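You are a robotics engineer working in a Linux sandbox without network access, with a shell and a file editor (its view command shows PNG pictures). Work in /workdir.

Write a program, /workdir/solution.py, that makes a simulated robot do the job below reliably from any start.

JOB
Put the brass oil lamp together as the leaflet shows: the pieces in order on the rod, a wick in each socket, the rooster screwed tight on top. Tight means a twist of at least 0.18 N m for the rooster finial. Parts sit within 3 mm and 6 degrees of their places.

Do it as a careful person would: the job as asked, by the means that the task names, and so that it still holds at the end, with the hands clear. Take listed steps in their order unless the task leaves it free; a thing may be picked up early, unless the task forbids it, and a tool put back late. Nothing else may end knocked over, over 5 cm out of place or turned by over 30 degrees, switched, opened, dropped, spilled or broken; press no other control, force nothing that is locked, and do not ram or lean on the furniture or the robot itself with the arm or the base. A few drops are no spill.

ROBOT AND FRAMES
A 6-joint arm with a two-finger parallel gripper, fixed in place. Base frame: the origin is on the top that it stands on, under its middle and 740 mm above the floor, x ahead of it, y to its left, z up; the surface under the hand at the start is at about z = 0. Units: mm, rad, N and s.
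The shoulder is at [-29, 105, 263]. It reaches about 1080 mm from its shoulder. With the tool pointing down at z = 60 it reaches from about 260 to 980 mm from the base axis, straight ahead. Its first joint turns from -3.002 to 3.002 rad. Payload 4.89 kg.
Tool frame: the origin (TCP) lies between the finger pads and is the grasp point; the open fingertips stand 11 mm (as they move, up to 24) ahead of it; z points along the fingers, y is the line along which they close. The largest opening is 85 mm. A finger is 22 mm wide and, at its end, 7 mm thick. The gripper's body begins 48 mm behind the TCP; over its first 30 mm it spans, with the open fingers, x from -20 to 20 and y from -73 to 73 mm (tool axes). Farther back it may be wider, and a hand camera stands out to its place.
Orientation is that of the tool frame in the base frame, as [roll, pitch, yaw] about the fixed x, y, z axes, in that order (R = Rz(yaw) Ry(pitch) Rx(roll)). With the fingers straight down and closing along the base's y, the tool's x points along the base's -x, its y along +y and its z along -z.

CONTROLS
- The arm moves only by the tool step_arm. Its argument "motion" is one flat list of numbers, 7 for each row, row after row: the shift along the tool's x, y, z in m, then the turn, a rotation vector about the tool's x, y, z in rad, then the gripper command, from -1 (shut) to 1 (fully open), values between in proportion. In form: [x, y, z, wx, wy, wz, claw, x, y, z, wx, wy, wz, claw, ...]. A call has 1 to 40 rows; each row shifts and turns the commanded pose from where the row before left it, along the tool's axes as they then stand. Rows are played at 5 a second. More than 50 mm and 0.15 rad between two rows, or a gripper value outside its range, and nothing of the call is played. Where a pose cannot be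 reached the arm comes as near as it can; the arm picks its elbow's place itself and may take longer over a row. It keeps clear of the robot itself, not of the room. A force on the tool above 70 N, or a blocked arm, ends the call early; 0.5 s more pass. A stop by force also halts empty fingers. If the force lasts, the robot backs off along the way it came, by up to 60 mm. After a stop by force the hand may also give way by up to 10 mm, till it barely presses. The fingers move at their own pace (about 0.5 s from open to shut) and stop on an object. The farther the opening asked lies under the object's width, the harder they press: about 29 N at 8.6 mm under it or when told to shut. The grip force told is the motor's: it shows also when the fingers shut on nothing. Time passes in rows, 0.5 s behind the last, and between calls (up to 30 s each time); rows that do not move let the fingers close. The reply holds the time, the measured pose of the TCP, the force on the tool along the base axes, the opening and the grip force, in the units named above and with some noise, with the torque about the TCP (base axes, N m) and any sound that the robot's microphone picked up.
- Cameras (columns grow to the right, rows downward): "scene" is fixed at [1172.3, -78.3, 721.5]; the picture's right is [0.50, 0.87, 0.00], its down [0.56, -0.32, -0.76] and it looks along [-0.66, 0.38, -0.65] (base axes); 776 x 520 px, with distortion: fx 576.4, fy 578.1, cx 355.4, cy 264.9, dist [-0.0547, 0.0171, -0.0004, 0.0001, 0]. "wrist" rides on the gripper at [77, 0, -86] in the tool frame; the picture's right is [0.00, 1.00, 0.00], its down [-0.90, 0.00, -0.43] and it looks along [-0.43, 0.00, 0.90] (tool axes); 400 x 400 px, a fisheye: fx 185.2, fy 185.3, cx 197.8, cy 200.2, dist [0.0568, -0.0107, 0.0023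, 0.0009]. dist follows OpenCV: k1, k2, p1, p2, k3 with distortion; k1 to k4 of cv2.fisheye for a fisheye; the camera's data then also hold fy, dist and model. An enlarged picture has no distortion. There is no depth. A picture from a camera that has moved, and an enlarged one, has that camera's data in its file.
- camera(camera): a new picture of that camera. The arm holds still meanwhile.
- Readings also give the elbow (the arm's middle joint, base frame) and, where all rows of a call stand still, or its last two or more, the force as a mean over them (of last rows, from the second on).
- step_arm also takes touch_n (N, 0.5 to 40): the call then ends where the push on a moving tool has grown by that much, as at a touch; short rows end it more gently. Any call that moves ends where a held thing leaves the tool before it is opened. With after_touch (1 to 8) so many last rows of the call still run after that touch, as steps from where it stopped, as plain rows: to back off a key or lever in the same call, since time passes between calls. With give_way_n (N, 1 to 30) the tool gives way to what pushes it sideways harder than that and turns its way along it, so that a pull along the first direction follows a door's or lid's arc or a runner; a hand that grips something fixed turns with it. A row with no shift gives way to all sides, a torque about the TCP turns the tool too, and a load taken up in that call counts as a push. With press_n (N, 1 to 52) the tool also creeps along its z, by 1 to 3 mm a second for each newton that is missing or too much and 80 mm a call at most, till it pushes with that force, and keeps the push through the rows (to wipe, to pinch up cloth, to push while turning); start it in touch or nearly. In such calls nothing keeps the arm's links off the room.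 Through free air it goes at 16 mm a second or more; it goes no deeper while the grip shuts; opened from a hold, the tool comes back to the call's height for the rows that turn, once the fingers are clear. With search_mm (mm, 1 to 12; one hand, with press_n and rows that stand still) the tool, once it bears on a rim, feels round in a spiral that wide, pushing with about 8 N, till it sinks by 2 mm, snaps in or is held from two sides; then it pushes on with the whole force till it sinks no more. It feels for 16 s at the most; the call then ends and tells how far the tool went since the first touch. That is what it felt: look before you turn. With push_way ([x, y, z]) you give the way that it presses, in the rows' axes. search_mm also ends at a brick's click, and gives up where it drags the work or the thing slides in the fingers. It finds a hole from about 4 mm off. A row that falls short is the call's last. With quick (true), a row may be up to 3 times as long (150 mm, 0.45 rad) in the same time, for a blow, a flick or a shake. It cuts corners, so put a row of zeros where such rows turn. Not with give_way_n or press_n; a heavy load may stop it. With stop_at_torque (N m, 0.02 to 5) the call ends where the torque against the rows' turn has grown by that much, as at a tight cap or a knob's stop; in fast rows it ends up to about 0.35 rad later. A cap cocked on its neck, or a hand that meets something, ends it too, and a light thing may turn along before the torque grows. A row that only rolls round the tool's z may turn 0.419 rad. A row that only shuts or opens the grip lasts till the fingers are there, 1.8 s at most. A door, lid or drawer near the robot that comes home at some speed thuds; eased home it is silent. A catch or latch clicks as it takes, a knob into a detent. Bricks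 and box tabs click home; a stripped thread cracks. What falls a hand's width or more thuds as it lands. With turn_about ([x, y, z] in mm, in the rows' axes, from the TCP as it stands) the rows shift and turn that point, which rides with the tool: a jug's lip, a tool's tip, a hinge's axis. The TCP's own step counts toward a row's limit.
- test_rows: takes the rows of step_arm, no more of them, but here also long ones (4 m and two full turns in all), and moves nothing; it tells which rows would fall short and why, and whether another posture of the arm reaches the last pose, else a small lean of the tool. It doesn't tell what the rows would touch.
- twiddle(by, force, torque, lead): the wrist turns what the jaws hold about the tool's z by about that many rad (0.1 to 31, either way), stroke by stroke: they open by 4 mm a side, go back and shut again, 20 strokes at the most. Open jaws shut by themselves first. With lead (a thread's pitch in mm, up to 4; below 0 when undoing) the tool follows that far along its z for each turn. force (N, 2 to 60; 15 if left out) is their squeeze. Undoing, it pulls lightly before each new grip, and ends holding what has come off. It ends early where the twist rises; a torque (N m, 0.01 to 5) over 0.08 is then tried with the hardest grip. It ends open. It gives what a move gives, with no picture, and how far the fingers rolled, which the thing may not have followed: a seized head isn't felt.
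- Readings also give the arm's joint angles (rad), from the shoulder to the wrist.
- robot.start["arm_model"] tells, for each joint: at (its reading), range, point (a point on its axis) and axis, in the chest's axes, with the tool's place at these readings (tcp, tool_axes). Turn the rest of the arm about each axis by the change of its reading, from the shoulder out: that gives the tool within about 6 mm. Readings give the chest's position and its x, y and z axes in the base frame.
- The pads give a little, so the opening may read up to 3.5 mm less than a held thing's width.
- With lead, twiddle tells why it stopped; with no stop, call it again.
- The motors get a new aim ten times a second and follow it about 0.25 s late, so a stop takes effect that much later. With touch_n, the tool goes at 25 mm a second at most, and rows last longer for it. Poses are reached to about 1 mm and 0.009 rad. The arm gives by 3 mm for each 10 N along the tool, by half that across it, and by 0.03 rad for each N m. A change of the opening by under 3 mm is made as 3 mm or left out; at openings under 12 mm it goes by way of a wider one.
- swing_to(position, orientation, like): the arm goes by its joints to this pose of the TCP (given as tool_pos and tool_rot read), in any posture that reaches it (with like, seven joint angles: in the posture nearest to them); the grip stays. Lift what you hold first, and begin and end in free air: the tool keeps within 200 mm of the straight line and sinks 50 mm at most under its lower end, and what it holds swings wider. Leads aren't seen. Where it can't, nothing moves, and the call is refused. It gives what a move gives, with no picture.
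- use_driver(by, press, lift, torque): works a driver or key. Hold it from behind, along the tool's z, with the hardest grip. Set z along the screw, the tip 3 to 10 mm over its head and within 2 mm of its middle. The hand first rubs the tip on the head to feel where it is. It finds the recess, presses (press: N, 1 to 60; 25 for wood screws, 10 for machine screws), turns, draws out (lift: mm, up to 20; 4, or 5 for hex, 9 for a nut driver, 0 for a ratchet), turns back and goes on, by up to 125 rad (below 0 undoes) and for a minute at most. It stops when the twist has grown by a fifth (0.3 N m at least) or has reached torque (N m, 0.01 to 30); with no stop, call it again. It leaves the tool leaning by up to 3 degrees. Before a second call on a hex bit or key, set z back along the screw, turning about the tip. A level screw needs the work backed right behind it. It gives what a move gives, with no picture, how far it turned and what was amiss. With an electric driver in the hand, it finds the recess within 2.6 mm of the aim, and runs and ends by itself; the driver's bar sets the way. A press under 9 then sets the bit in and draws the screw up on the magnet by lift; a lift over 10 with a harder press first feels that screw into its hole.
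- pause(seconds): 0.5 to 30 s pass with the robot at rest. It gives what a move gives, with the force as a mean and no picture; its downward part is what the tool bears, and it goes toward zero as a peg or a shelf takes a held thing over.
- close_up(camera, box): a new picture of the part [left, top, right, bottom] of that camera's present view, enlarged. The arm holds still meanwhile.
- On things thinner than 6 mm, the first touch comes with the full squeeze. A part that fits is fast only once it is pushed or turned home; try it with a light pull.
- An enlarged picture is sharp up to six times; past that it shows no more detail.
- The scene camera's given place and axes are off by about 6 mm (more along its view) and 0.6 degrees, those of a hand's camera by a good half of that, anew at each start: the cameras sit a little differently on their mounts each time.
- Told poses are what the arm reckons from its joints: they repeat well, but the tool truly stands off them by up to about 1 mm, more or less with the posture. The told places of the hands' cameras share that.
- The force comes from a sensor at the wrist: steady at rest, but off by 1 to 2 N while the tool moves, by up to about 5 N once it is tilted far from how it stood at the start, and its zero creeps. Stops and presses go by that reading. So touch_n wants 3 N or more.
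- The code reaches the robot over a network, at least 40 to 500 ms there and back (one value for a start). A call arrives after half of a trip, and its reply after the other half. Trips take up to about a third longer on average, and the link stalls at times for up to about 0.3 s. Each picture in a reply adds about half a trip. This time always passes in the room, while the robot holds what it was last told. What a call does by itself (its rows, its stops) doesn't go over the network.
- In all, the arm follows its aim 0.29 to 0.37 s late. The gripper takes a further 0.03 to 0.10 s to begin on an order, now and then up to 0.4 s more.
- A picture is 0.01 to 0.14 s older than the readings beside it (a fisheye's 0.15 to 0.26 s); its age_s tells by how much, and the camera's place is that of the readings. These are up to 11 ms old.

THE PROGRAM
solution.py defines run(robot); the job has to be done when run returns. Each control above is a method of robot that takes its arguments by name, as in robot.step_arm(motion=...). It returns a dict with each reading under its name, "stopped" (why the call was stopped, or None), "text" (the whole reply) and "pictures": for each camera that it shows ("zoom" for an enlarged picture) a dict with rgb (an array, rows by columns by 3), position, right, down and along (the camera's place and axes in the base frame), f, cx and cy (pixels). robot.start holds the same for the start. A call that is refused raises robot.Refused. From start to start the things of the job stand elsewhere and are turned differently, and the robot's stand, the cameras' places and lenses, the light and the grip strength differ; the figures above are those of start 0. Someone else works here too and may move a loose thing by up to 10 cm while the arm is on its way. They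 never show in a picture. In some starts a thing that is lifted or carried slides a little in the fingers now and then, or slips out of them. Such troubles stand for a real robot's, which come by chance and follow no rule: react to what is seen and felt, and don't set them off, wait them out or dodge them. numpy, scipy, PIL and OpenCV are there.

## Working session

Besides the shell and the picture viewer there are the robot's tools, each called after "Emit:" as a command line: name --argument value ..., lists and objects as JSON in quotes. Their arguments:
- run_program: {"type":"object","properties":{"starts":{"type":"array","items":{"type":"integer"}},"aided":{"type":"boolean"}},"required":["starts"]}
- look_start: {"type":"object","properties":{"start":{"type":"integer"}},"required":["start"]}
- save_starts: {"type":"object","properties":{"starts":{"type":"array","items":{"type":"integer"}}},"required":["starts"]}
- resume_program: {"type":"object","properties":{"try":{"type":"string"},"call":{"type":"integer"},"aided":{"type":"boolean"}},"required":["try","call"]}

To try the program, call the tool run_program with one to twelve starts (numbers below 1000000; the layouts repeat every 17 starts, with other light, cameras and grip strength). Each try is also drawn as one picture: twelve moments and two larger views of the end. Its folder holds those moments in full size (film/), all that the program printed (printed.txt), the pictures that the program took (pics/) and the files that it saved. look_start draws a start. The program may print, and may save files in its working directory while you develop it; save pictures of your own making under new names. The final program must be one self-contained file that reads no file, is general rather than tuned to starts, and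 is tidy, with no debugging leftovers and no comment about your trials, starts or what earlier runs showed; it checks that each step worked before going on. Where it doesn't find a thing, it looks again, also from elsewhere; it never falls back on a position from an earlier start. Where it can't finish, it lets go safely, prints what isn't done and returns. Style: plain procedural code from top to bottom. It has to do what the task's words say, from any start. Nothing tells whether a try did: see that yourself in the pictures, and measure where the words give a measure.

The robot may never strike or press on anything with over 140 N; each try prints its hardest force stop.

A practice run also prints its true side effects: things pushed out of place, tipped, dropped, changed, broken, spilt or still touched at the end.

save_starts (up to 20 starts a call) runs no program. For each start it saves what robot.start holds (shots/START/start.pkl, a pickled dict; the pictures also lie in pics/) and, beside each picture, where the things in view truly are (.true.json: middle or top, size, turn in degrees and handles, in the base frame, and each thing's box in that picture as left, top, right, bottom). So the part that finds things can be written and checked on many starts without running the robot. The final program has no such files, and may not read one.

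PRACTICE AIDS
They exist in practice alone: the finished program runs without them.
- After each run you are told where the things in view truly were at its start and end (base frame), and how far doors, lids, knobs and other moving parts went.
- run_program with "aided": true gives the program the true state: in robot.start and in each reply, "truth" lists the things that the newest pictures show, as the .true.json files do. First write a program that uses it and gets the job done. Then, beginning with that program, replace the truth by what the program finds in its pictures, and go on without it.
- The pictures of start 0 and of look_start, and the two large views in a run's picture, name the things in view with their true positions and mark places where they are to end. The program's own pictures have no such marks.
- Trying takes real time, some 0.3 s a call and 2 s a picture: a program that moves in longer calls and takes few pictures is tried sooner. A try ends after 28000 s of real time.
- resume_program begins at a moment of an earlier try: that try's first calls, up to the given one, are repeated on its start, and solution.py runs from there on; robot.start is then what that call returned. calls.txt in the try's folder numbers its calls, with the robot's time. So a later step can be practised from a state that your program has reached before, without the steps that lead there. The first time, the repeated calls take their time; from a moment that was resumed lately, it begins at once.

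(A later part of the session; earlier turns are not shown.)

View /workdir/runs/022_start10/film.png

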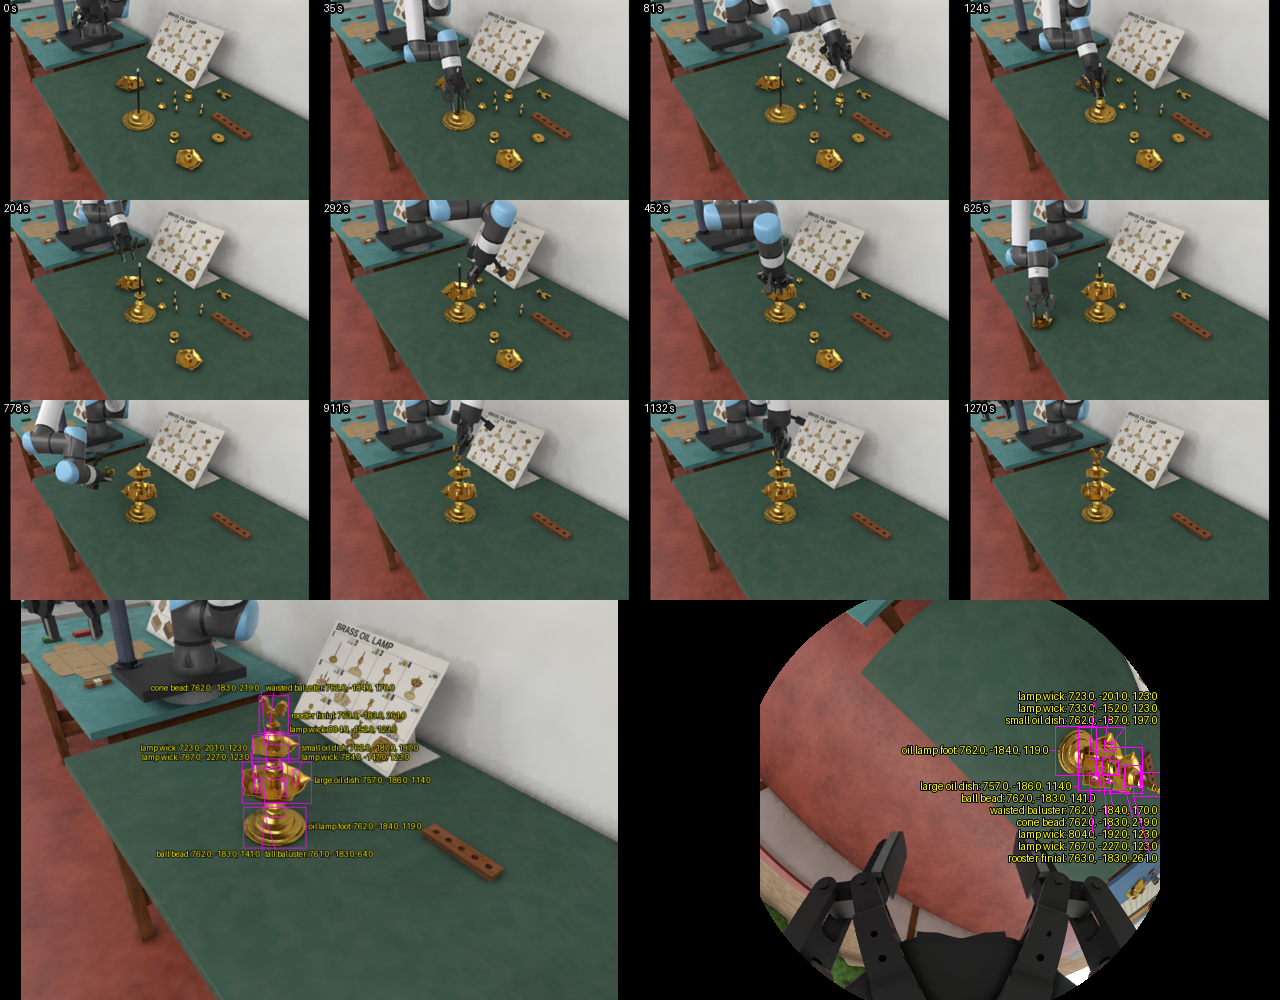

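```bash
cd /workdir && ls && wc -l src/*.py && cat build.sh tr.sh && ls runs/022_start10 && cat exp/dev.py exp/r6.py
```

```text
__pycache__
base0.py
build.sh
cal1.py
cal2.py
cal3.py
cal4.py
cal5.py
cal6.py
cal7.py
cal8.py
calib.py
exp
kin.py
lib.py
mont.py
off16.npy
pics
rect.py
rp.py
runs
shots
solution.py
src
start0
t1.py
t2.py
t3.py
t4.py
t5.py
t6.py
t7.py
t8.py
t9.py
tr.sh
v
   50 src/a_head.py
   98 src/b_geom.py
  116 src/c_shapes.py
   88 src/d_cam.py
  128 src/e_fit.py
  195 src/f_move.py
  221 src/g_look.py
  261 src/h_pick.py
  305 src/i_build.py
   97 src/j_screw.py
   91 src/z_run.py
 1650 total
#!/bin/bash
cd /workdir; cat src/*.py "$@" > solution.py; python3 -m py_compile solution.py && wc -l solution.py
cat src/*.py > lib.py
#!/bin/bash
# tr.sh run from to : compact trace
awk -v a=$2 -v b=$3 '$1>=a && $1<=b' runs/$1/trace.txt | sed -e 's/step_arm //' -e 's/stopped in row \([0-9]*\): the force on the tool changed.*/TOUCH row \1/' -e 's/  */ /g' -e 's/\[ /[/g' -e 's/ \]/]/g' | grep -v "${4:-ZZZ}" | cut -c1-${5:-190}
calls.txt
ck_0000.pkl
ck_0019.pkl
ck_0027.pkl
ck_0076.pkl
ck_0120.pkl
ck_0150.pkl
ck_0175.pkl
ck_0199.pkl
ck_0224.pkl
ck_0248.pkl
ck_0272.pkl
ck_0301.pkl
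ck_0331.pkl
ck_0380.pkl
ck_0410.pkl
ck_0553.pkl
ck_0612.pkl
film
film.png
fit_0015_1.jpg
fit_0036_3.jpg
fit_0056_3.jpg
fit_0059_1.2.jpg
fit_0059_2.jpg
fit_0059_6.jpg
fit_0061_1.2.jpg
fit_0061_2.jpg
fit_0061_6.jpg
fit_0066_1.2.jpg
fit_0066_2.jpg
fit_0066_6.jpg
fit_0076_3.jpg
fit_0085_3.jpg
fit_0089_1.2.jpg
fit_0089_2.jpg
fit_0089_6.jpg
fit_0091_1.2.jpg
fit_0091_2.jpg
fit_0091_6.jpg
fit_0096_1.2.jpg
fit_0096_2.jpg
fit_0096_6.jpg
fit_0104_1.2.jpg
fit_0104_2.jpg
fit_0104_6.jpg
fit_0109_1.2.jpg
fit_0109_2.jpg
fit_0109_6.jpg
fit_0120_3.jpg
fit_0129_3.jpg
fit_0133_1.2.jpg
fit_0133_2.jpg
fit_0133_6.jpg
fit_0135_1.2.jpg
fit_0135_2.jpg
fit_0135_6.jpg
fit_0140_1.2.jpg
fit_0140_2.jpg
fit_0140_6.jpg
fit_0150_3.jpg
fit_0159_3.jpg
fit_0163_1.2.jpg
fit_0163_2.jpg
fit_0163_6.jpg
fit_0165_1.2.jpg
fit_0165_2.jpg
fit_0165_6.jpg
fit_0167_5.jpg
fit_0175_3.jpg
fit_0184_3.jpg
fit_0187_1.2.jpg
fit_0187_2.jpg
fit_0187_6.jpg
fit_0189_1.2.jpg
fit_0189_2.jpg
fit_0189_6.jpg
fit_0191_5.jpg
fit_0199_3.jpg
fit_0208_3.jpg
fit_0212_1.2.jpg
fit_0212_2.jpg
fit_0212_6.jpg
fit_0214_1.2.jpg
fit_0214_2.jpg
fit_0214_6.jpg
fit_0216_5.jpg
fit_0224_3.jpg
fit_0233_3.jpg
fit_0236_1.2.jpg
fit_0236_2.jpg
fit_0236_6.jpg
fit_0238_1.2.jpg
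fit_0238_2.jpg
fit_0238_6.jpg
fit_0240_5.jpg
fit_0248_3.jpg
fit_0257_3.jpg
fit_0260_1.2.jpg
fit_0260_2.jpg
fit_0260_6.jpg
fit_0262_1.2.jpg
fit_0262_2.jpg
fit_0262_6.jpg
fit_0264_5.jpg
fit_0272_3.jpg
fit_0281_3.jpg
fit_0284_1.2.jpg
fit_0284_2.jpg
fit_0284_6.jpg
fit_0286_1.2.jpg
fit_0286_2.jpg
fit_0286_6.jpg
fit_0291_1.2.jpg
fit_0291_2.jpg
fit_0291_6.jpg
fit_0301_3.jpg
fit_0310_3.jpg
fit_0314_1.2.jpg
fit_0314_2.jpg
fit_0314_6.jpg
fit_0316_1.2.jpg
fit_0316_2.jpg
fit_0316_6.jpg
fit_0321_1.2.jpg
fit_0321_2.jpg
fit_0321_6.jpg
fit_0331_3.jpg
fit_0340_3.jpg
fit_0343_1.2.jpg
fit_0343_2.jpg
fit_0343_6.jpg
fit_0346_1.2.jpg
fit_0346_2.jpg
fit_0346_6.jpg
fit_0359_3.jpg
fit_0362_1.2.jpg
fit_0362_2.jpg
fit_0362_6.jpg
fit_0364_1.2.jpg
fit_0364_2.jpg
fit_0364_6.jpg
fit_0369_1.2.jpg
fit_0369_2.jpg
fit_0369_6.jpg
fit_0379_3.jpg
fit_0380_5.jpg
fit_0389_3.jpg
fit_0393_1.2.jpg
fit_0393_2.jpg
fit_0393_6.jpg
fit_0395_1.2.jpg
fit_0395_2.jpg
fit_0395_6.jpg
fit_0400_1.2.jpg
fit_0400_2.jpg
fit_0400_6.jpg
fit_0410_3.jpg
fit_0419_3.jpg
fit_0423_1.2.jpg
fit_0423_2.jpg
fit_0423_4.jpg
fit_0423_6.jpg
fit_0438_3.jpg
fit_0441_1.2.jpg
fit_0441_2.jpg
fit_0441_4.jpg
fit_0441_6.jpg
fit_0444_1.2.jpg
fit_0444_2.jpg
fit_0444_4.jpg
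fit_0444_6.jpg
fit_0457_3.jpg
fit_0461_1.2.jpg
fit_0461_2.jpg
fit_0461_6.jpg
fit_0463_1.2.jpg
fit_0463_2.jpg
fit_0463_4.jpg
fit_0463_6.jpg
fit_0465_6.jpg
fit_0467_6.jpg
fit_0477_1.2.jpg
fit_0477_2.jpg
fit_0477_6.jpg
fit_0479_6.jpg
fit_0481_6.jpg
fit_0491_1.2.jpg
fit_0491_2.jpg
fit_0491_6.jpg
fit_0493_6.jpg
fit_0495_6.jpg
fit_0505_1.2.jpg
fit_0505_2.jpg
fit_0505_6.jpg
fit_0507_6.jpg
fit_0509_6.jpg
fit_0521_1.2.jpg
fit_0521_2.jpg
fit_0521_4.jpg
fit_0521_6.jpg
fit_0536_3.jpg
fit_0539_1.2.jpg
fit_0539_2.jpg
fit_0539_6.jpg
fit_0541_1.2.jpg
fit_0541_2.jpg
fit_0541_6.jpg
fit_0543_6.jpg
fit_0545_6.jpg
log.pkl
pics
printed.txt
solution.py
trace.txt
import builtins, pickle, time, sys, traceback, os
np.set_printoptions(precision=2,suppress=True,linewidth=200)
def _who():
    f=sys._getframe(2); n=[]
    while f and len(n)<3:
        if f.f_code.co_name not in ('play','f','<genexpr>','<lambda>','_fit','slide'): n.append(f.f_code.co_name)
        f=f.f_back
    return '<'.join(n[:2])
class Rec:
    def __init__(s,robot): s.r=robot; s.start=robot.start; s.log=[('start',{},robot.start)]; s.Refused=robot.Refused; s.out=open('trace.txt','w')
    def say(s,*a): builtins.print(len(s.log)-1,*a,file=s.out,flush=True)
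    def __getattr__(s,name):
        def f(**k):
            out=getattr(s.r,name)(**k); s.log.append((name,k,pickle.loads(pickle.dumps(out))))
            if 'tool_pos' in out:
                s.say(name,_who(),'t',out['time_s'],'n',len(k.get('motion',[]))//7,np.array(out['tool_pos']),'err',(np.array(out['tool_pos'])-job.aim_place).round(1),'F',np.array(out.get('mean force',out['contact_force'])).round(1),'T',np.array(out['wrist_torque']),'w',out['gripper_width'],out['stopped'] or '',out.get('sound',''),[l for l in out['text'].split('\n') if 'sound' in l or 'hear' in l] or '')
            return out
        return f
    def save(s): pickle.dump(s.log,open('log.pkl','wb'))
_fit0=fit
def fit(pic,kind,place,axes,freedom,slack=3.0):
    r=_fit0(pic,kind,place,axes,freedom,slack); w=_who()
    if 'recognise' not in w:
        job.robot.say('  fit',w,getattr(kind,'name','pads'),r[0],'d',r[0]-place,'turn',(Rotation.from_matrix(r[1]@axes.T).as_rotvec()*57.3).round(1),'share',round(r[2],2))
        im=np.ascontiguousarray(pic['rgb'][...,::-1]).copy()
        for P,N,b in visible_edges(pic,kind,r[0],r[1]):
            for u,v in project(pic,P).round().astype(int): im[v,u]=(255,0,255)
        cv2.imwrite(f'fit_{len(job.robot.log)-1:04d}_{slack:g}.jpg',im[::-1,::-1])
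    return r
_rec0=recognise
def recognise(pic,ev,mask):
    r=_rec0(pic,ev,mask); job.robot.say('  rec',pic['camera'],*((r.kind.name,r.middle.round(1),round(r.worth,2)) if r else ('none',on_plane(pic,mask[:,0].mean(0),12).round()))); return r
def checkpoint(name):
    d={k:v for k,v in vars(job).items() if k!='robot'}
    pickle.dump((d,PIECES,WICK,ROOSTER,FOOT),open(f'ck_{len(job.robot.log)-1:04d}.pkl','wb')); job.robot.say('CHECKPOINT',name)
def restore(robot,path):
    d=pickle.load(open(path,'rb'))[0]; K={k.name:k for k in [*PIECES,WICK,ROOSTER,FOOT]}
    kind=lambda k:K.get(k.name,k)
    def thing(t):
        n=make_thing(kind(t.kind),t.place,t.axes); n.worth=t.worth; return n
    vars(job).update(d); job.robot=robot; n=len(KINDS)-len(job.loose_kinds); K['lamp']=job.lamp_kind=lamp_with(PIECES[:n]) if n else FOOT
    job.things=[thing(t) for t in job.things]; job.held=job.held and thing(job.held)
    job.loose_kinds=[kind(k) for k in job.loose_kinds]
    if 'tool_pos' in robot.start:
        told=job.place; note(robot.start)
        if np.linalg.norm(told-job.place)>1.5: robot.say('RESUMED ELSEWHERE',job.place-told); job.aim_place=job.aim_place+job.place-told
_run,_attempt,_print,_share=run,attempt,print,share_of
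def print(*a,**k):
    _print(len(job.robot.log)-1,*a,**k); job.robot.say('PRINT',*a)
def share_of(c,p):
    r=_share(c,p); job.robot.say('  share',_who(),c,round(float(r),2)); return r
def attempt(step,*a):
    checkpoint(step.__name__+' '+' '.join(str(getattr(x,'name',x)) for x in a)); return _attempt(step,*a)
def run(robot):
    robot=Rec(robot)
    try: _run(robot)
    finally: robot.save()
```

```bash
cd /workdir && cat src/a_head.py src/b_geom.py src/c_shapes.py src/d_cam.py src/e_fit.py
```

```text
"""Assemble the brass oil lamp: pieces on the rod, wicks in the sockets, rooster screwed on top.

Lengths are in mm and angles in rad.  A pose of the hand is [x, y, z, azimuth, tilt]: the fingers
close along a level line, the hand camera lies toward the azimuth, and a positive tilt leans the
hand that way.  A shape is a list of convex point sets in the frame of its thing.
"""
from types import SimpleNamespace

import cv2
import numpy as np
from scipy.spatial.transform import Rotation

UP = np.array([0.0, 0.0, 1.0])
FIFTH = 2 * np.pi / 5

# The arm and its stand.
BASE_AXIS = np.array([60.0, 0.0])
SHOULDER_HEIGHT, UPPER_ARM, FOREARM, SIDE_OFFSET, WRIST_LINK, HAND_LENGTH = 263, 425, 392, 134, 100, 242
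JOINT_LOW = np.array([-2.9, -1.55, 0.16, -1.0, 0.35, -2.98])
JOINT_HIGH = np.array([2.9, 1.85, 2.78, 4.2, 2.79, 2.98])
STAND = [(x, y, 55, 105) for x in (-95, 10, 115) for y in (-185, -115, -45, 25, 95)]
STAND += [(60, 0, 80, 330), (-85, -175, 45, 1500)]
FULL_OPENING = 85.0
SHUT = 0.0
TOUCH = 5.0                                  # N of push that end a careful move
HOVER = 12.0                                 # gap between a held piece and the rod's tip while looking
RISES = (120, 70, 35, 16, 0)                 # heights over a grip by which the hand comes down
BACK_OFF = 45.0                              # way that the opened fingers draw back along their length
LEAN, MOST_TURN = 0.73, 1.74                 # tilt of the hand that takes a lying thing, and its largest turn
FETCH_TILTS = 0.04 * np.arange(-19, 19)
FOOT_SHIFT = 40.0                            # how far the foot is slid aside where it is in the way
PITCH = 1.25                                 # of the rod's thread
TIGHT = 0.29                                 # N m of twist, well over the 0.18 that is asked
AZIMUTHS = np.arange(36) * 2 * np.pi / 36

# The map of the wall and the leaflet: half its width, and its cells.
MAP_SPAN, MAP_CELL = 1400, 10
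LEAFLET_HEIGHT, LEAFLET_LEAN = 270.0, 0.43

job = SimpleNamespace()


class Trouble(Exception):
    """A step did not work; the text says what was seen or felt."""


class Dropped(Trouble):
    """What the fingers held has left them."""


# ---------------------------------------------------------------- geometry

def wrap(angle, period=2 * np.pi):
    return (angle + period / 2) % period - period / 2


def heading(azimuth):
    return np.stack([np.cos(azimuth), np.sin(azimuth), 0.0 * azimuth], -1)


def azimuth_of(vector):
    return np.arctan2(vector[..., 1], vector[..., 0])


def turned(rotation_vector):
    return Rotation.from_rotvec(rotation_vector).as_matrix()


def tool_axes(pose):
    """The tool's axes, as columns, for one pose or many."""
    level, tilt = heading(pose[..., 3]), pose[..., 4:5]
    x = level * np.cos(tilt) - UP * np.sin(tilt)
    z = -level * np.sin(tilt) - UP * np.cos(tilt)
    return np.stack([x, np.cross(z, x), z], -1)


def shifted(pose, shift):
    return np.r_[pose[:3] + shift, pose[3:]]


def fingertip_reach(opening):
    """How far the fingertips stand ahead of the TCP."""
    return np.sqrt(57.0 ** 2 - (opening / 2 - 6.4) ** 2) - 33.0


def pad_corner(opening, side=1):
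    """The middle between the pads' front corners on the camera's side (1) or the other (-1)."""
    return np.array([10.5 * side, 0.0, fingertip_reach(opening) - 0.5])


def pose_with(tool_point, place, azimuth, tilt):
    """The pose that brings a point of the tool frame to a place."""
    pose = np.r_[place, azimuth, tilt]
    return shifted(pose, -tool_axes(pose) @ tool_point)


def solve_arm(poses):
    """Joint angles for the poses, and each link's ends, radius and number of covering balls."""
    axes = tool_axes(poses)
    x, z = axes[:, :, 0], axes[:, :, 2]
    wrist = poses[:, :3] - HAND_LENGTH * z
    out = wrist[:, :2] - BASE_AXIS
    q1 = azimuth_of(out) - np.arcsin(np.minimum(SIDE_OFFSET / np.linalg.norm(out, axis=1), 1))
    ahead = heading(q1)
    side = np.cross(UP, ahead)
    link = np.cross(z, side)
    link /= np.linalg.norm(link, axis=1)[:, None]
    base = np.r_[BASE_AXIS, SHOULDER_HEIGHT]
    knuckle = wrist - WRIST_LINK * link
    far, high = ((knuckle - base) * ahead).sum(1), knuckle[:, 2] - SHOULDER_HEIGHT
    bend = (far ** 2 + high ** 2 - UPPER_ARM ** 2 - FOREARM ** 2) / (2 * UPPER_ARM * FOREARM)
    q3 = np.arccos(np.clip(bend, -1, 1))
    q2 = np.arctan2(far, high) - np.arctan2(FOREARM * np.sin(q3), UPPER_ARM + FOREARM * np.cos(q3))
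    q4 = q2 + q3 + np.arctan2(link[:, 2], (link * ahead).sum(1))
    q5 = np.arccos((z * side).sum(1))
    q6 = np.arctan2(-(x * np.cross(z, link)).sum(1), -(x * link).sum(1))
    elbow = base + UPPER_ARM * (ahead * np.sin(q2)[:, None] + UP * np.cos(q2)[:, None])
    links = [(elbow, knuckle - SIDE_OFFSET * side, 50, 11), (knuckle - 150 * side, knuckle, 44, 6),
             (knuckle - 20 * link, wrist, 44, 5), (wrist - 20 * z, wrist + 95 * z, 46, 4),
             ((base + elbow) / 2 + SIDE_OFFSET * side, elbow + SIDE_OFFSET * side, 62, 5)]
    return np.stack([q1, q2, q3, q4, q5, q6], 1), links


def hand_balls(opening):
    """Balls [x, y, z, radius] in the tool frame that cover the hand; the first 16 are the fingers."""
    half, tip = opening / 2, fingertip_reach(opening)
    balls = [(x, s * (half + 7), tip - back, 7.5) for s in (-1, 1) for x in (-5, 5) for back in (6, 16, 27, 38)]
    for share in np.linspace(0, 1, 4):
        y = (half + 17) * (1 - share) + (44 + half / 3) * share
        balls += [(0, s * y, (tip - 48) * (1 - share) - 78 * share, 19) for s in (-1, 1)]
    balls += [(0, y, -70, 25) for y in (-20, 20)] + [(0, 0, -118, 45)]
    balls += [(-40, y, z, 18) for y in (-8, 8) for z in (-96, -112)] + [(81, 0, -97, 21), (54, 0, -115, 14)]
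    return np.array(balls, float)


def robot_balls(poses, opening, load):
    """Middles and radii of balls that cover hand, load and arm, and the joint angles."""
    joints, links = solve_arm(poses)
    hand = np.vstack([hand_balls(opening), load])
    middles = [poses[:, None, :3] + np.einsum('nij,mj->nmi', tool_axes(poses), hand[:, :3])]
    radii = [hand[:, 3]]
    for first, last, radius, count in links:
        share = np.linspace(0, 1, count)[None, :, None]
        middles.append(first[:, None] * (1 - share) + last[:, None] * share)
        radii.append(np.full(count, radius))
    return np.hstack(middles), np.concatenate(radii), joints


# ---------------------------------------------------------------- the lamp's parts

def ring(radius, height, count=48):
    return radius * heading(np.arange(count) * 2 * np.pi / count) + height * UP


def lathe(*profiles):
    """One convex part for each list of (radius, height)."""
    return [np.vstack([ring(*point) for point in profile]) for profile in profiles]


def five_times(points):
    return [points @ turned(k * FIFTH * UP).T for k in range(5)]


def make_kind(name, solid, lines=(), period=0.0, grip=None, tilts=(0.66, 0.75), leans=(), lying_grip=None):
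    """A kind of thing: its shape, the lines on its top, and the turn after which it looks the same (0 if round).

    grip is the width that the fingers take when it stands, and the height of the pads' low corners.
    tilts are those of the hand then; a strong tilt lets the rod pass beside the hand.
    leans are the angles of its axis from the upright at which it can lie.
    lying_grip is the width that they take then, and the corners' place along its axis and under it.
    """
    points = np.vstack(solid)
    rests = [turned([-lean, 0, 0]) @ turned(flip * UP) for lean in (0, *leans)
             for flip in ([0, np.pi] if lean and period else [0])]
    return SimpleNamespace(name=name, solid=solid, lines=list(lines), period=period, rests=rests, grip=grip,
                           tilts=tilts, lying_grip=lying_grip, points=points, height=points[:, 2].max(), seat=0.0)


def bead(name, profiles, **handling):
    top = profiles[-1][-1]
    return make_kind(name, lathe(*profiles), [ring(*top), ring(BORE, top[1])], **handling)


def dish(name, bowl, spout, height, sockets=()):
    spout = np.array(spout, float)
    solid = lathe(bowl, [(13, 3), (13, height - 1), (12, height)]) + five_times(np.vstack([spout, spout * [1, -1, 1]]))
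    return make_kind(name, solid, [ring(12.1, height), ring(BORE, height), *sockets], FIFTH, grip=(26, 8))


def rooster_solid():
    plates = [[(-4, 16), (-4, 25), (2.5, 25), (3.6, 16)],
              [(-4, 24.7), (-13.2, 28.7), (-18, 37.9), (-1.2, 42.4), (5.9, 43.5), (14.5, 37.4), (10.6, 29.3), (2.5, 25)],
              [(-18, 37.9), (-18.1, 51.5), (-7.7, 47.8), (-1.2, 42.4)],
              [(-18.1, 51.5), (-20.7, 62.8), (-15.7, 65.9), (-11.1, 63.6), (-7.7, 47.8)],
              [(-18.1, 52.5), (-25.5, 55.8), (-20, 58.6)],
              [(5.9, 43.5), (9.2, 54.5), (16.2, 60.2), (23.8, 58.7), (27.4, 51.6), (21.2, 34.7), (14.5, 37.4)]]
    body = [np.array([(x, y, z) for x, z in plate for y in (-4.9, 4.9)]) for plate in plates]
    return lathe([(12.1, 0), (13, 1.7), (13, 12.4), (7.3, 16.8)]) + body


def pad_lines(opening):
    """The edges of the finger pads that the hand camera sees, in the tool frame."""
    half, tip, lines = opening / 2, fingertip_reach(opening), []
    for side in (-1, 1):
        face = [(12.05, side * (half + y), tip - z) for y, z in ((1.57, 4.3), (6.6, 4.3), (6.6, 38.4), (1.57, 38.4))]
        edge = [(x, side * half, tip - z) for x, z in ((9.76, 1.06), (-9.76, 1.06), (-9.76, 35))]
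        lines += [np.array(face), np.array(edge[:2]), np.array(edge[1:])]
    return lines


BORE, ROD_RADIUS, ROD_TOP = 4.5, 4.0, 239.0
SOCKET, SOCKET_TOP = np.array([42.7, 0.0, 3.0]), 13.0
FOOT = make_kind('lamp', lathe([(66, 0), (66, 5), (58.2, 12), (43.6, 19.4)], [(41, 21), (25.6, 27.2)],
                               [(25.6, 27.2), (16, 35)], [(19.2, 36.6), (19.2, 40)]), grip=(8, 46))
TALL_BALUSTER = bead('tall baluster', [[(17, 0), (17, 3.6), (13, 7.2)], [(13, 8.7), (21, 19.7), (11.6, 36)],
                                       [(11.6, 36), (11.5, 48)]],
                     grip=(23, 38.5), leans=(1.37, 1.9), lying_grip=(42, 23, 12))
COLLAR = bead('flat collar', [[(19.6, 0), (23, 2.2), (23, 10.8), (19.3, 13)]],
              grip=(46, 3.7), leans=(1.57,), lying_grip=(46, 17, 14))
BALL = bead('ball bead', [[(11.2, 0), (16.1, 6), (17.1, 13), (16.1, 20), (11, 26)]],
            grip=(34, 5), leans=(1.57,), lying_grip=(34, 19, 13))
WAISTED_BALUSTER = bead('waisted baluster', [[(16, 0), (16, 3.7), (9.6, 8.5)], [(9.6, 8.5), (9.6, 23)],
                                             [(9.6, 23), (16, 28.3), (16, 32)]],
                        grip=(32, 3.7), leans=(1.57,), lying_grip=(32, 31, 10))
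CONE = bead('cone bead', [[(18, 0), (18.1, 7.9), (9.5, 20)]],
            grip=(36, 3.7), leans=(1.57, 2.19, 3.14), lying_grip=(36, 14, 13))
LARGE_DISH = dish('large dish', [(50, 0), (64.7, 16.7), (63, 17.4)],
                  [(75.4, 0.9, 16.7), (73.7, 5.1, 16.8), (63.3, 15.2, 16.8), (49.8, 3.6, 0)], 27,
                  five_times(ring(8.6, SOCKET_TOP, 24) + SOCKET * [1, 1, 0]))
SMALL_DISH = dish('small dish', [(30.2, 0), (41.3, 11.9), (39.8, 12.4)],
                  [(48, 0.6, 11.9), (47, 3.3, 12), (40.6, 9.8, 12), (30, 2.3, 0)], 23)
WICK = make_kind('wick', lathe([(4.9, 0), (6, 1.4), (6, 21.1), (3.5, 24.1)]), [ring(3.5, 24.1)],
                 grip=(12, 13.5), tilts=(0.35, 0.5, 0.66), leans=(1.57,), lying_grip=(12, 18, 4))
ROOSTER = make_kind('rooster', rooster_solid(), period=2 * np.pi,
                    grip=(10, 24), tilts=(0.0,), leans=(1.73,), lying_grip=(26, 19.5, 7.7))
PIECES = [TALL_BALUSTER, COLLAR, LARGE_DISH, BALL, WAISTED_BALUSTER, SMALL_DISH, CONE]
KINDS = [*PIECES, WICK, ROOSTER]
for under, upon in zip([FOOT, *PIECES], [*PIECES, ROOSTER]):
    upon.seat = under.seat + under.height


def placed(parts, place, axes):
    return [place + part @ axes.T for part in parts]


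def lamp_with(pieces):
    """The kind of the lamp with these pieces on its rod; the wicks count with the large dish."""
    solid = [part + piece.seat * UP for piece in [FOOT, *pieces] for part in piece.solid]
    if LARGE_DISH not in pieces:
        return make_kind('lamp', solid)
    return make_kind('lamp', solid + five_times(WICK.points + SOCKET + LARGE_DISH.seat * UP), period=FIFTH)


def make_thing(kind, place, axes, worth=1.0):
    """A thing where it was seen, how surely, and upright cylinders [x, y, radius, top] that cover it."""
    parts = placed(kind.solid, place, axes)
    cylinders = [(*place[:2], ROD_RADIUS + 1, ROD_TOP + 1)] if kind.name == 'lamp' else []
    for part in parts:
        middle, radius = cv2.minEnclosingCircle(part[:, :2].astype(np.float32))
        cylinders.append((*middle, radius, part[:, 2].max() + (11 if kind is WICK else 0)))
    return SimpleNamespace(kind=kind, place=place, axes=axes, parts=parts, cylinders=cylinders,
                           middle=np.vstack(parts).mean(0), worth=worth)


# ---------------------------------------------------------------- cameras

def camera_axes(pic):
    return np.column_stack([pic['right'], pic['down'], pic['along']])


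def project(pic, points):
    """Pixels of points of the base frame."""
    local = (points - pic['position']) @ camera_axes(pic)
    flat = local[..., :2] / np.maximum(local[..., 2:], 1.0)
    if 'dist' in pic:
        k, r = pic['dist'], np.linalg.norm(flat, axis=-1, keepdims=True) + 1e-9
        if pic['model'] == 'fisheye':
            t = np.arctan(r)
            flat = flat * t * (1 + k[0] * t ** 2 + k[1] * t ** 4 + k[2] * t ** 6 + k[3] * t ** 8) / r
        else:
            r = np.minimum(r, 1.2)
            flat = flat * (1 + k[0] * r ** 2 + k[1] * r ** 4)
    return flat * [pic['f'], pic.get('fy', pic['f'])] + [pic['cx'], pic['cy']]


def on_plane(pic, pixels, height):
    """Where the rays through pixels of a scene picture or a close-up meet a level plane."""
    flat = (pixels - np.array([pic['cx'], pic['cy']])) / [pic['f'], pic.get('fy', pic['f'])]
    if 'dist' in pic:
        square = (flat ** 2).sum(-1, keepdims=True)
        flat = flat / (1 + pic['dist'][0] * square + pic['dist'][1] * square ** 2)
    ray = flat[..., :1] * pic['right'] + flat[..., 1:] * pic['down'] + pic['along']
    return pic['position'] + ray * (height - pic['position'][2]) / np.minimum(ray[..., 2:], -0.02)


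def pixels_per_mm(pic, point):
    return pic['f'] / max((point - pic['position']) @ pic['along'], 40)


def in_picture(pic, pixels, border=0):
    size = np.array(pic['rgb'].shape[1::-1])
    return ((pixels >= border) & (pixels <= size - 1 - border)).all(-1)


def hues(rgb):
    """Red and blue against green, on a log scale: these do not change with the brightness."""
    level = np.log(np.maximum(rgb, 0) + 8)
    return level[..., 0] - level[..., 1], level[..., 2] - level[..., 1]


def disc(radius):
    return cv2.getStructuringElement(cv2.MORPH_ELLIPSE, (2 * int(radius) + 1,) * 2)


def prepared(pic):
    """The picture with masks of what is brass, bare table, pale wall or leaflet, and the rack's wood."""
    rgb = pic['rgb'].astype(np.float32)
    soft = cv2.GaussianBlur(rgb, (0, 0), 1.0)
    red, blue = hues(soft)
    brass = (blue < -0.38) & (blue + 1.2 * red < -0.05)
    return dict(pic, smooth=cv2.GaussianBlur(rgb, (0, 0), 0.6), brass=brass, bare=(red < -0.06) & ~brass,
                pale=(abs(red - 0.04) < 0.11) & (abs(blue + 0.04) < 0.14) & (soft.sum(2) > 180),
                wood=(red > 0.3) & (blue < -0.2) & ~brass)


def wrist_lens():
    """The hand camera's data where the hand is now."""
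    axes = job.axes @ job.wrist_axes
    return dict(position=job.place + job.axes @ job.wrist_place, right=axes[:, 0], down=axes[:, 1], along=axes[:, 2])


def close_up(camera, points, spare=0.0):
    """An enlarged picture that takes in the points, with some mm to spare around them."""
    lens = dict(job.wrist, **wrist_lens()) if camera == 'wrist' else job.scene
    size = np.array(lens['rgb'].shape[1::-1])
    pixels = project(lens, points)
    low, high = pixels.min(0), pixels.max(0)
    rim = spare * lens['f'] / np.linalg.norm(points.mean(0) - lens['position'])
    half = size * np.clip((((high - low) / 2 + rim) / size).max(), 1 / 12, 0.25)
    middle = np.clip((low + high) / 2, half, size - half)
    box = [int(round(v)) for v in (*(middle - half), *(middle + half))]
    pic = job.robot.close_up(camera=camera, box=box)['pictures']['zoom']
    if camera == 'wrist':
        job.axes = Rotation.from_matrix(camera_axes(pic) @ job.told_axes.T).as_matrix()
        job.place = pic['position'] - job.axes @ job.told_place
        pic.update(wrist_lens())
    else:
        pic['position'] = lens['position']
    job.view = dict(prepared(pic), camera=camera)
    return job.view


# ---------------------------------------------------------------- fitting shapes to pictures

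def silhouette(pic, parts):
    mask = np.zeros(pic['rgb'].shape[:2], np.uint8)
    for part in parts:
        pixels = np.clip(project(pic, part), -4000, 4000)
        cv2.fillConvexPoly(mask, cv2.convexHull(np.round(pixels * 16).astype(np.int32)), 1, shift=4)
    return mask


def sample(image, pixels):
    """The image's values at a table of pixels."""
    return cv2.remap(image, pixels.astype(np.float32), None, cv2.INTER_LINEAR, borderMode=cv2.BORDER_REPLICATE)


def share_of(colour, points):
    """The share of the points at which the last close-up shows a colour."""
    return sample(job.view[colour].astype(np.uint8), project(job.view, points)[None]).mean()


def trace(pic, loop):
    """Evenly spaced points on a closed line, and its normals in the picture."""
    pixels = project(pic, loop)
    edges = np.roll(pixels, -1, 0) - pixels
    lengths = np.linalg.norm(edges, axis=1) + 1e-9
    ends = np.cumsum(lengths)
    spots = np.arange(ends[-1] % 3 / 2, ends[-1], max(3, ends[-1] / 400))
    k = np.searchsorted(ends, spots)
    rest = ((ends[k] - spots) / lengths[k])[:, None]
    return loop[k] * rest + np.roll(loop, -1, 0)[k] * (1 - rest), edges[k, ::-1] * [1, -1] / lengths[k, None]


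def outline(pic, parts):
    """Points on the outline of the parts as the picture sees them, and its outward normals."""
    hulls = [part[cv2.convexHull(project(pic, part).astype(np.float32), returnPoints=False)[:, 0]] for part in parts]
    points, normals = (np.vstack(column) for column in zip(*(trace(pic, hull) for hull in hulls)))
    free = sample(silhouette(pic, parts), (project(pic, points) + 1.6 * normals)[None])[0] == 0
    return points[free], normals[free]


def find_edges(image, pixels, normals, reach, brass):
    """How far along each normal the best edge lies, and how clear it is, from 0 to 1."""
    steps = np.arange(-reach - 2, reach + 2.1, 0.5)
    along = normals[:, ::-1] * [1, -1]
    lines = pixels[:, None] + steps[None, :, None] * normals[:, None]
    colours = sum(sample(image, lines + side * along[:, None]) for side in (-1, 0, 1)) / 3
    change = np.linalg.norm(colours[:, 5:-3] - colours[:, 3:-5], axis=2)
    contrast = change / (change + 0.06 * colours[:, 4:-4].sum(2) + 3)
    score = contrast * np.exp(-0.4 * (steps[4:-4] / reach) ** 2)
    if brass:
        warmth = np.minimum(np.subtract(*hues(colours)), 0.55)
        score *= 0.2 + 0.8 * np.clip((warmth[:, :-8] - warmth[:, 8:]) / 0.27, 0, 1)
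    peak = (change[:, 1:-1] >= change[:, 2:]) & (change[:, 1:-1] >= change[:, :-2])
    score = score[:, 1:-1] * peak
    rows, best = np.arange(len(pixels)), score.argmax(1)
    before, at, after = (change[rows, best + k] for k in range(3))
    between = 0.25 * (before - after) / np.minimum(before - 2 * at + after, -1e-6)
    return steps[5:-5][best] + np.clip(between, -0.25, 0.25), np.clip(score[rows, best] / 0.3, 0, 1)


def visible_edges(pic, kind, place, axes):
    """The edges of a thing that the picture can show: points, normals, and whether brass ends there."""
    edges = [(*outline(pic, placed(kind.solid, place, axes)), True)] if kind.solid else []
    eye = axes.T @ (pic['position'] - place)
    lines = [line for line in kind.lines if not kind.solid or eye[2] - line[0, 2] > 0.1 * np.linalg.norm(eye)]
    edges += [(*trace(pic, line), False) for line in placed(lines, place, axes)]
    inside = [in_picture(pic, project(pic, points), 3) for points, _, _ in edges]
    return [(points[k], normals[k], brass) for (points, normals, brass), k in zip(edges, inside) if k.any()]


def freedom_of(shifts=(), turns=()):
    return np.array([np.r_[shift, 0, 0, 0] for shift in shifts] + [np.r_[0, 0, 0, turn] for turn in turns])


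def fit(pic, kind, place, axes, freedom, slack=3.0):
    """Move a shape onto the edges in a picture, which lie up to slack mm off at first.

    Each row of freedom is a shift and a turn in the base frame by which the thing may well be off.
    Gives the place, the axes, and the share of the shape's edges that then lie on a clear edge.
    """
    image = pic['smooth']
    start_place, start_axes, amounts, share = place, axes, np.zeros(len(freedom)), 0.0
    for reach in np.round(np.geomspace(max(slack * pixels_per_mm(pic, place), 3), 1.6, 6)):
        slopes, offsets, weights = [], [], []
        for points, normals, brass in visible_edges(pic, kind, place, axes):
            pixels = project(pic, points)
            offset, weight = find_edges(image, pixels, normals, reach, brass)
            moves = freedom[:, None, :3] + np.cross(freedom[:, None, 3:], points - place)
            slopes.append(((project(pic, points + 0.01 * moves) - pixels) * normals).sum(2).T / 0.01)
            offsets.append(offset)
            weights.append(weight)
        if not slopes:
            return place, axes, 0.0
        slope, offset, weight = np.vstack(slopes), np.concatenate(offsets), np.concatenate(weights)
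        step = np.zeros(len(freedom))
        for scale in (reach, reach / 2, reach / 4, reach / 4):
            trust = 0.3 * weight / (1 + ((offset - slope @ step) / max(scale, 1)) ** 2) ** 2
            normal = slope.T @ (slope * trust[:, None]) + np.eye(len(freedom))
            step = np.linalg.solve(normal, slope.T @ (trust * offset) - amounts)
        amounts += step
        change = amounts @ freedom
        place, axes = start_place + change[:3], turned(change[3:]) @ start_axes
        share = np.mean((np.abs(offset - slope @ step) < 1.0) * np.clip(2 * weight - 0.2, 0, 1))
    return place, axes, share


def match(pic, evidence, kind, place, axes, span):
    """Slide a shape's silhouette by up to span over evidence that is 1 on brass and -1 off it.

    Gives how well it then agrees, in square mm and as a share of its size, and its place.
    """
    parts = placed(kind.solid, place, axes)
    points = np.vstack(parts)
    middle, pixels = points.mean(0), project(pic, points)
    scale = pixels_per_mm(pic, middle)
    rim, pad = int(3 * scale) + 1, int(span * scale) + 1
    corner = np.floor(pixels.min(0)) - rim
    size = np.minimum(np.ceil(pixels.max(0) - corner) + rim, 1200).astype(int)
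    canvas = dict(pic, cx=pic['cx'] - corner[0], cy=pic['cy'] - corner[1], rgb=np.empty((size[1], size[0], 0)))
    inside = silhouette(canvas, parts).astype(np.float32)
    template = 1.6 * inside - 0.6 * cv2.dilate(inside, disc(rim))
    shift = np.array([[1, 0, pad - corner[0]], [0, 1, pad - corner[1]]])
    window = cv2.warpAffine(evidence, shift, tuple(size + 2 * pad), flags=cv2.INTER_NEAREST)
    _, best, _, spot = cv2.minMaxLoc(cv2.matchTemplate(window, template, cv2.TM_CCORR))
    moved = on_plane(pic, project(pic, middle) + spot - pad, middle[2]) - middle
    return best / scale ** 2, best / np.abs(template).sum(), place + moved
```

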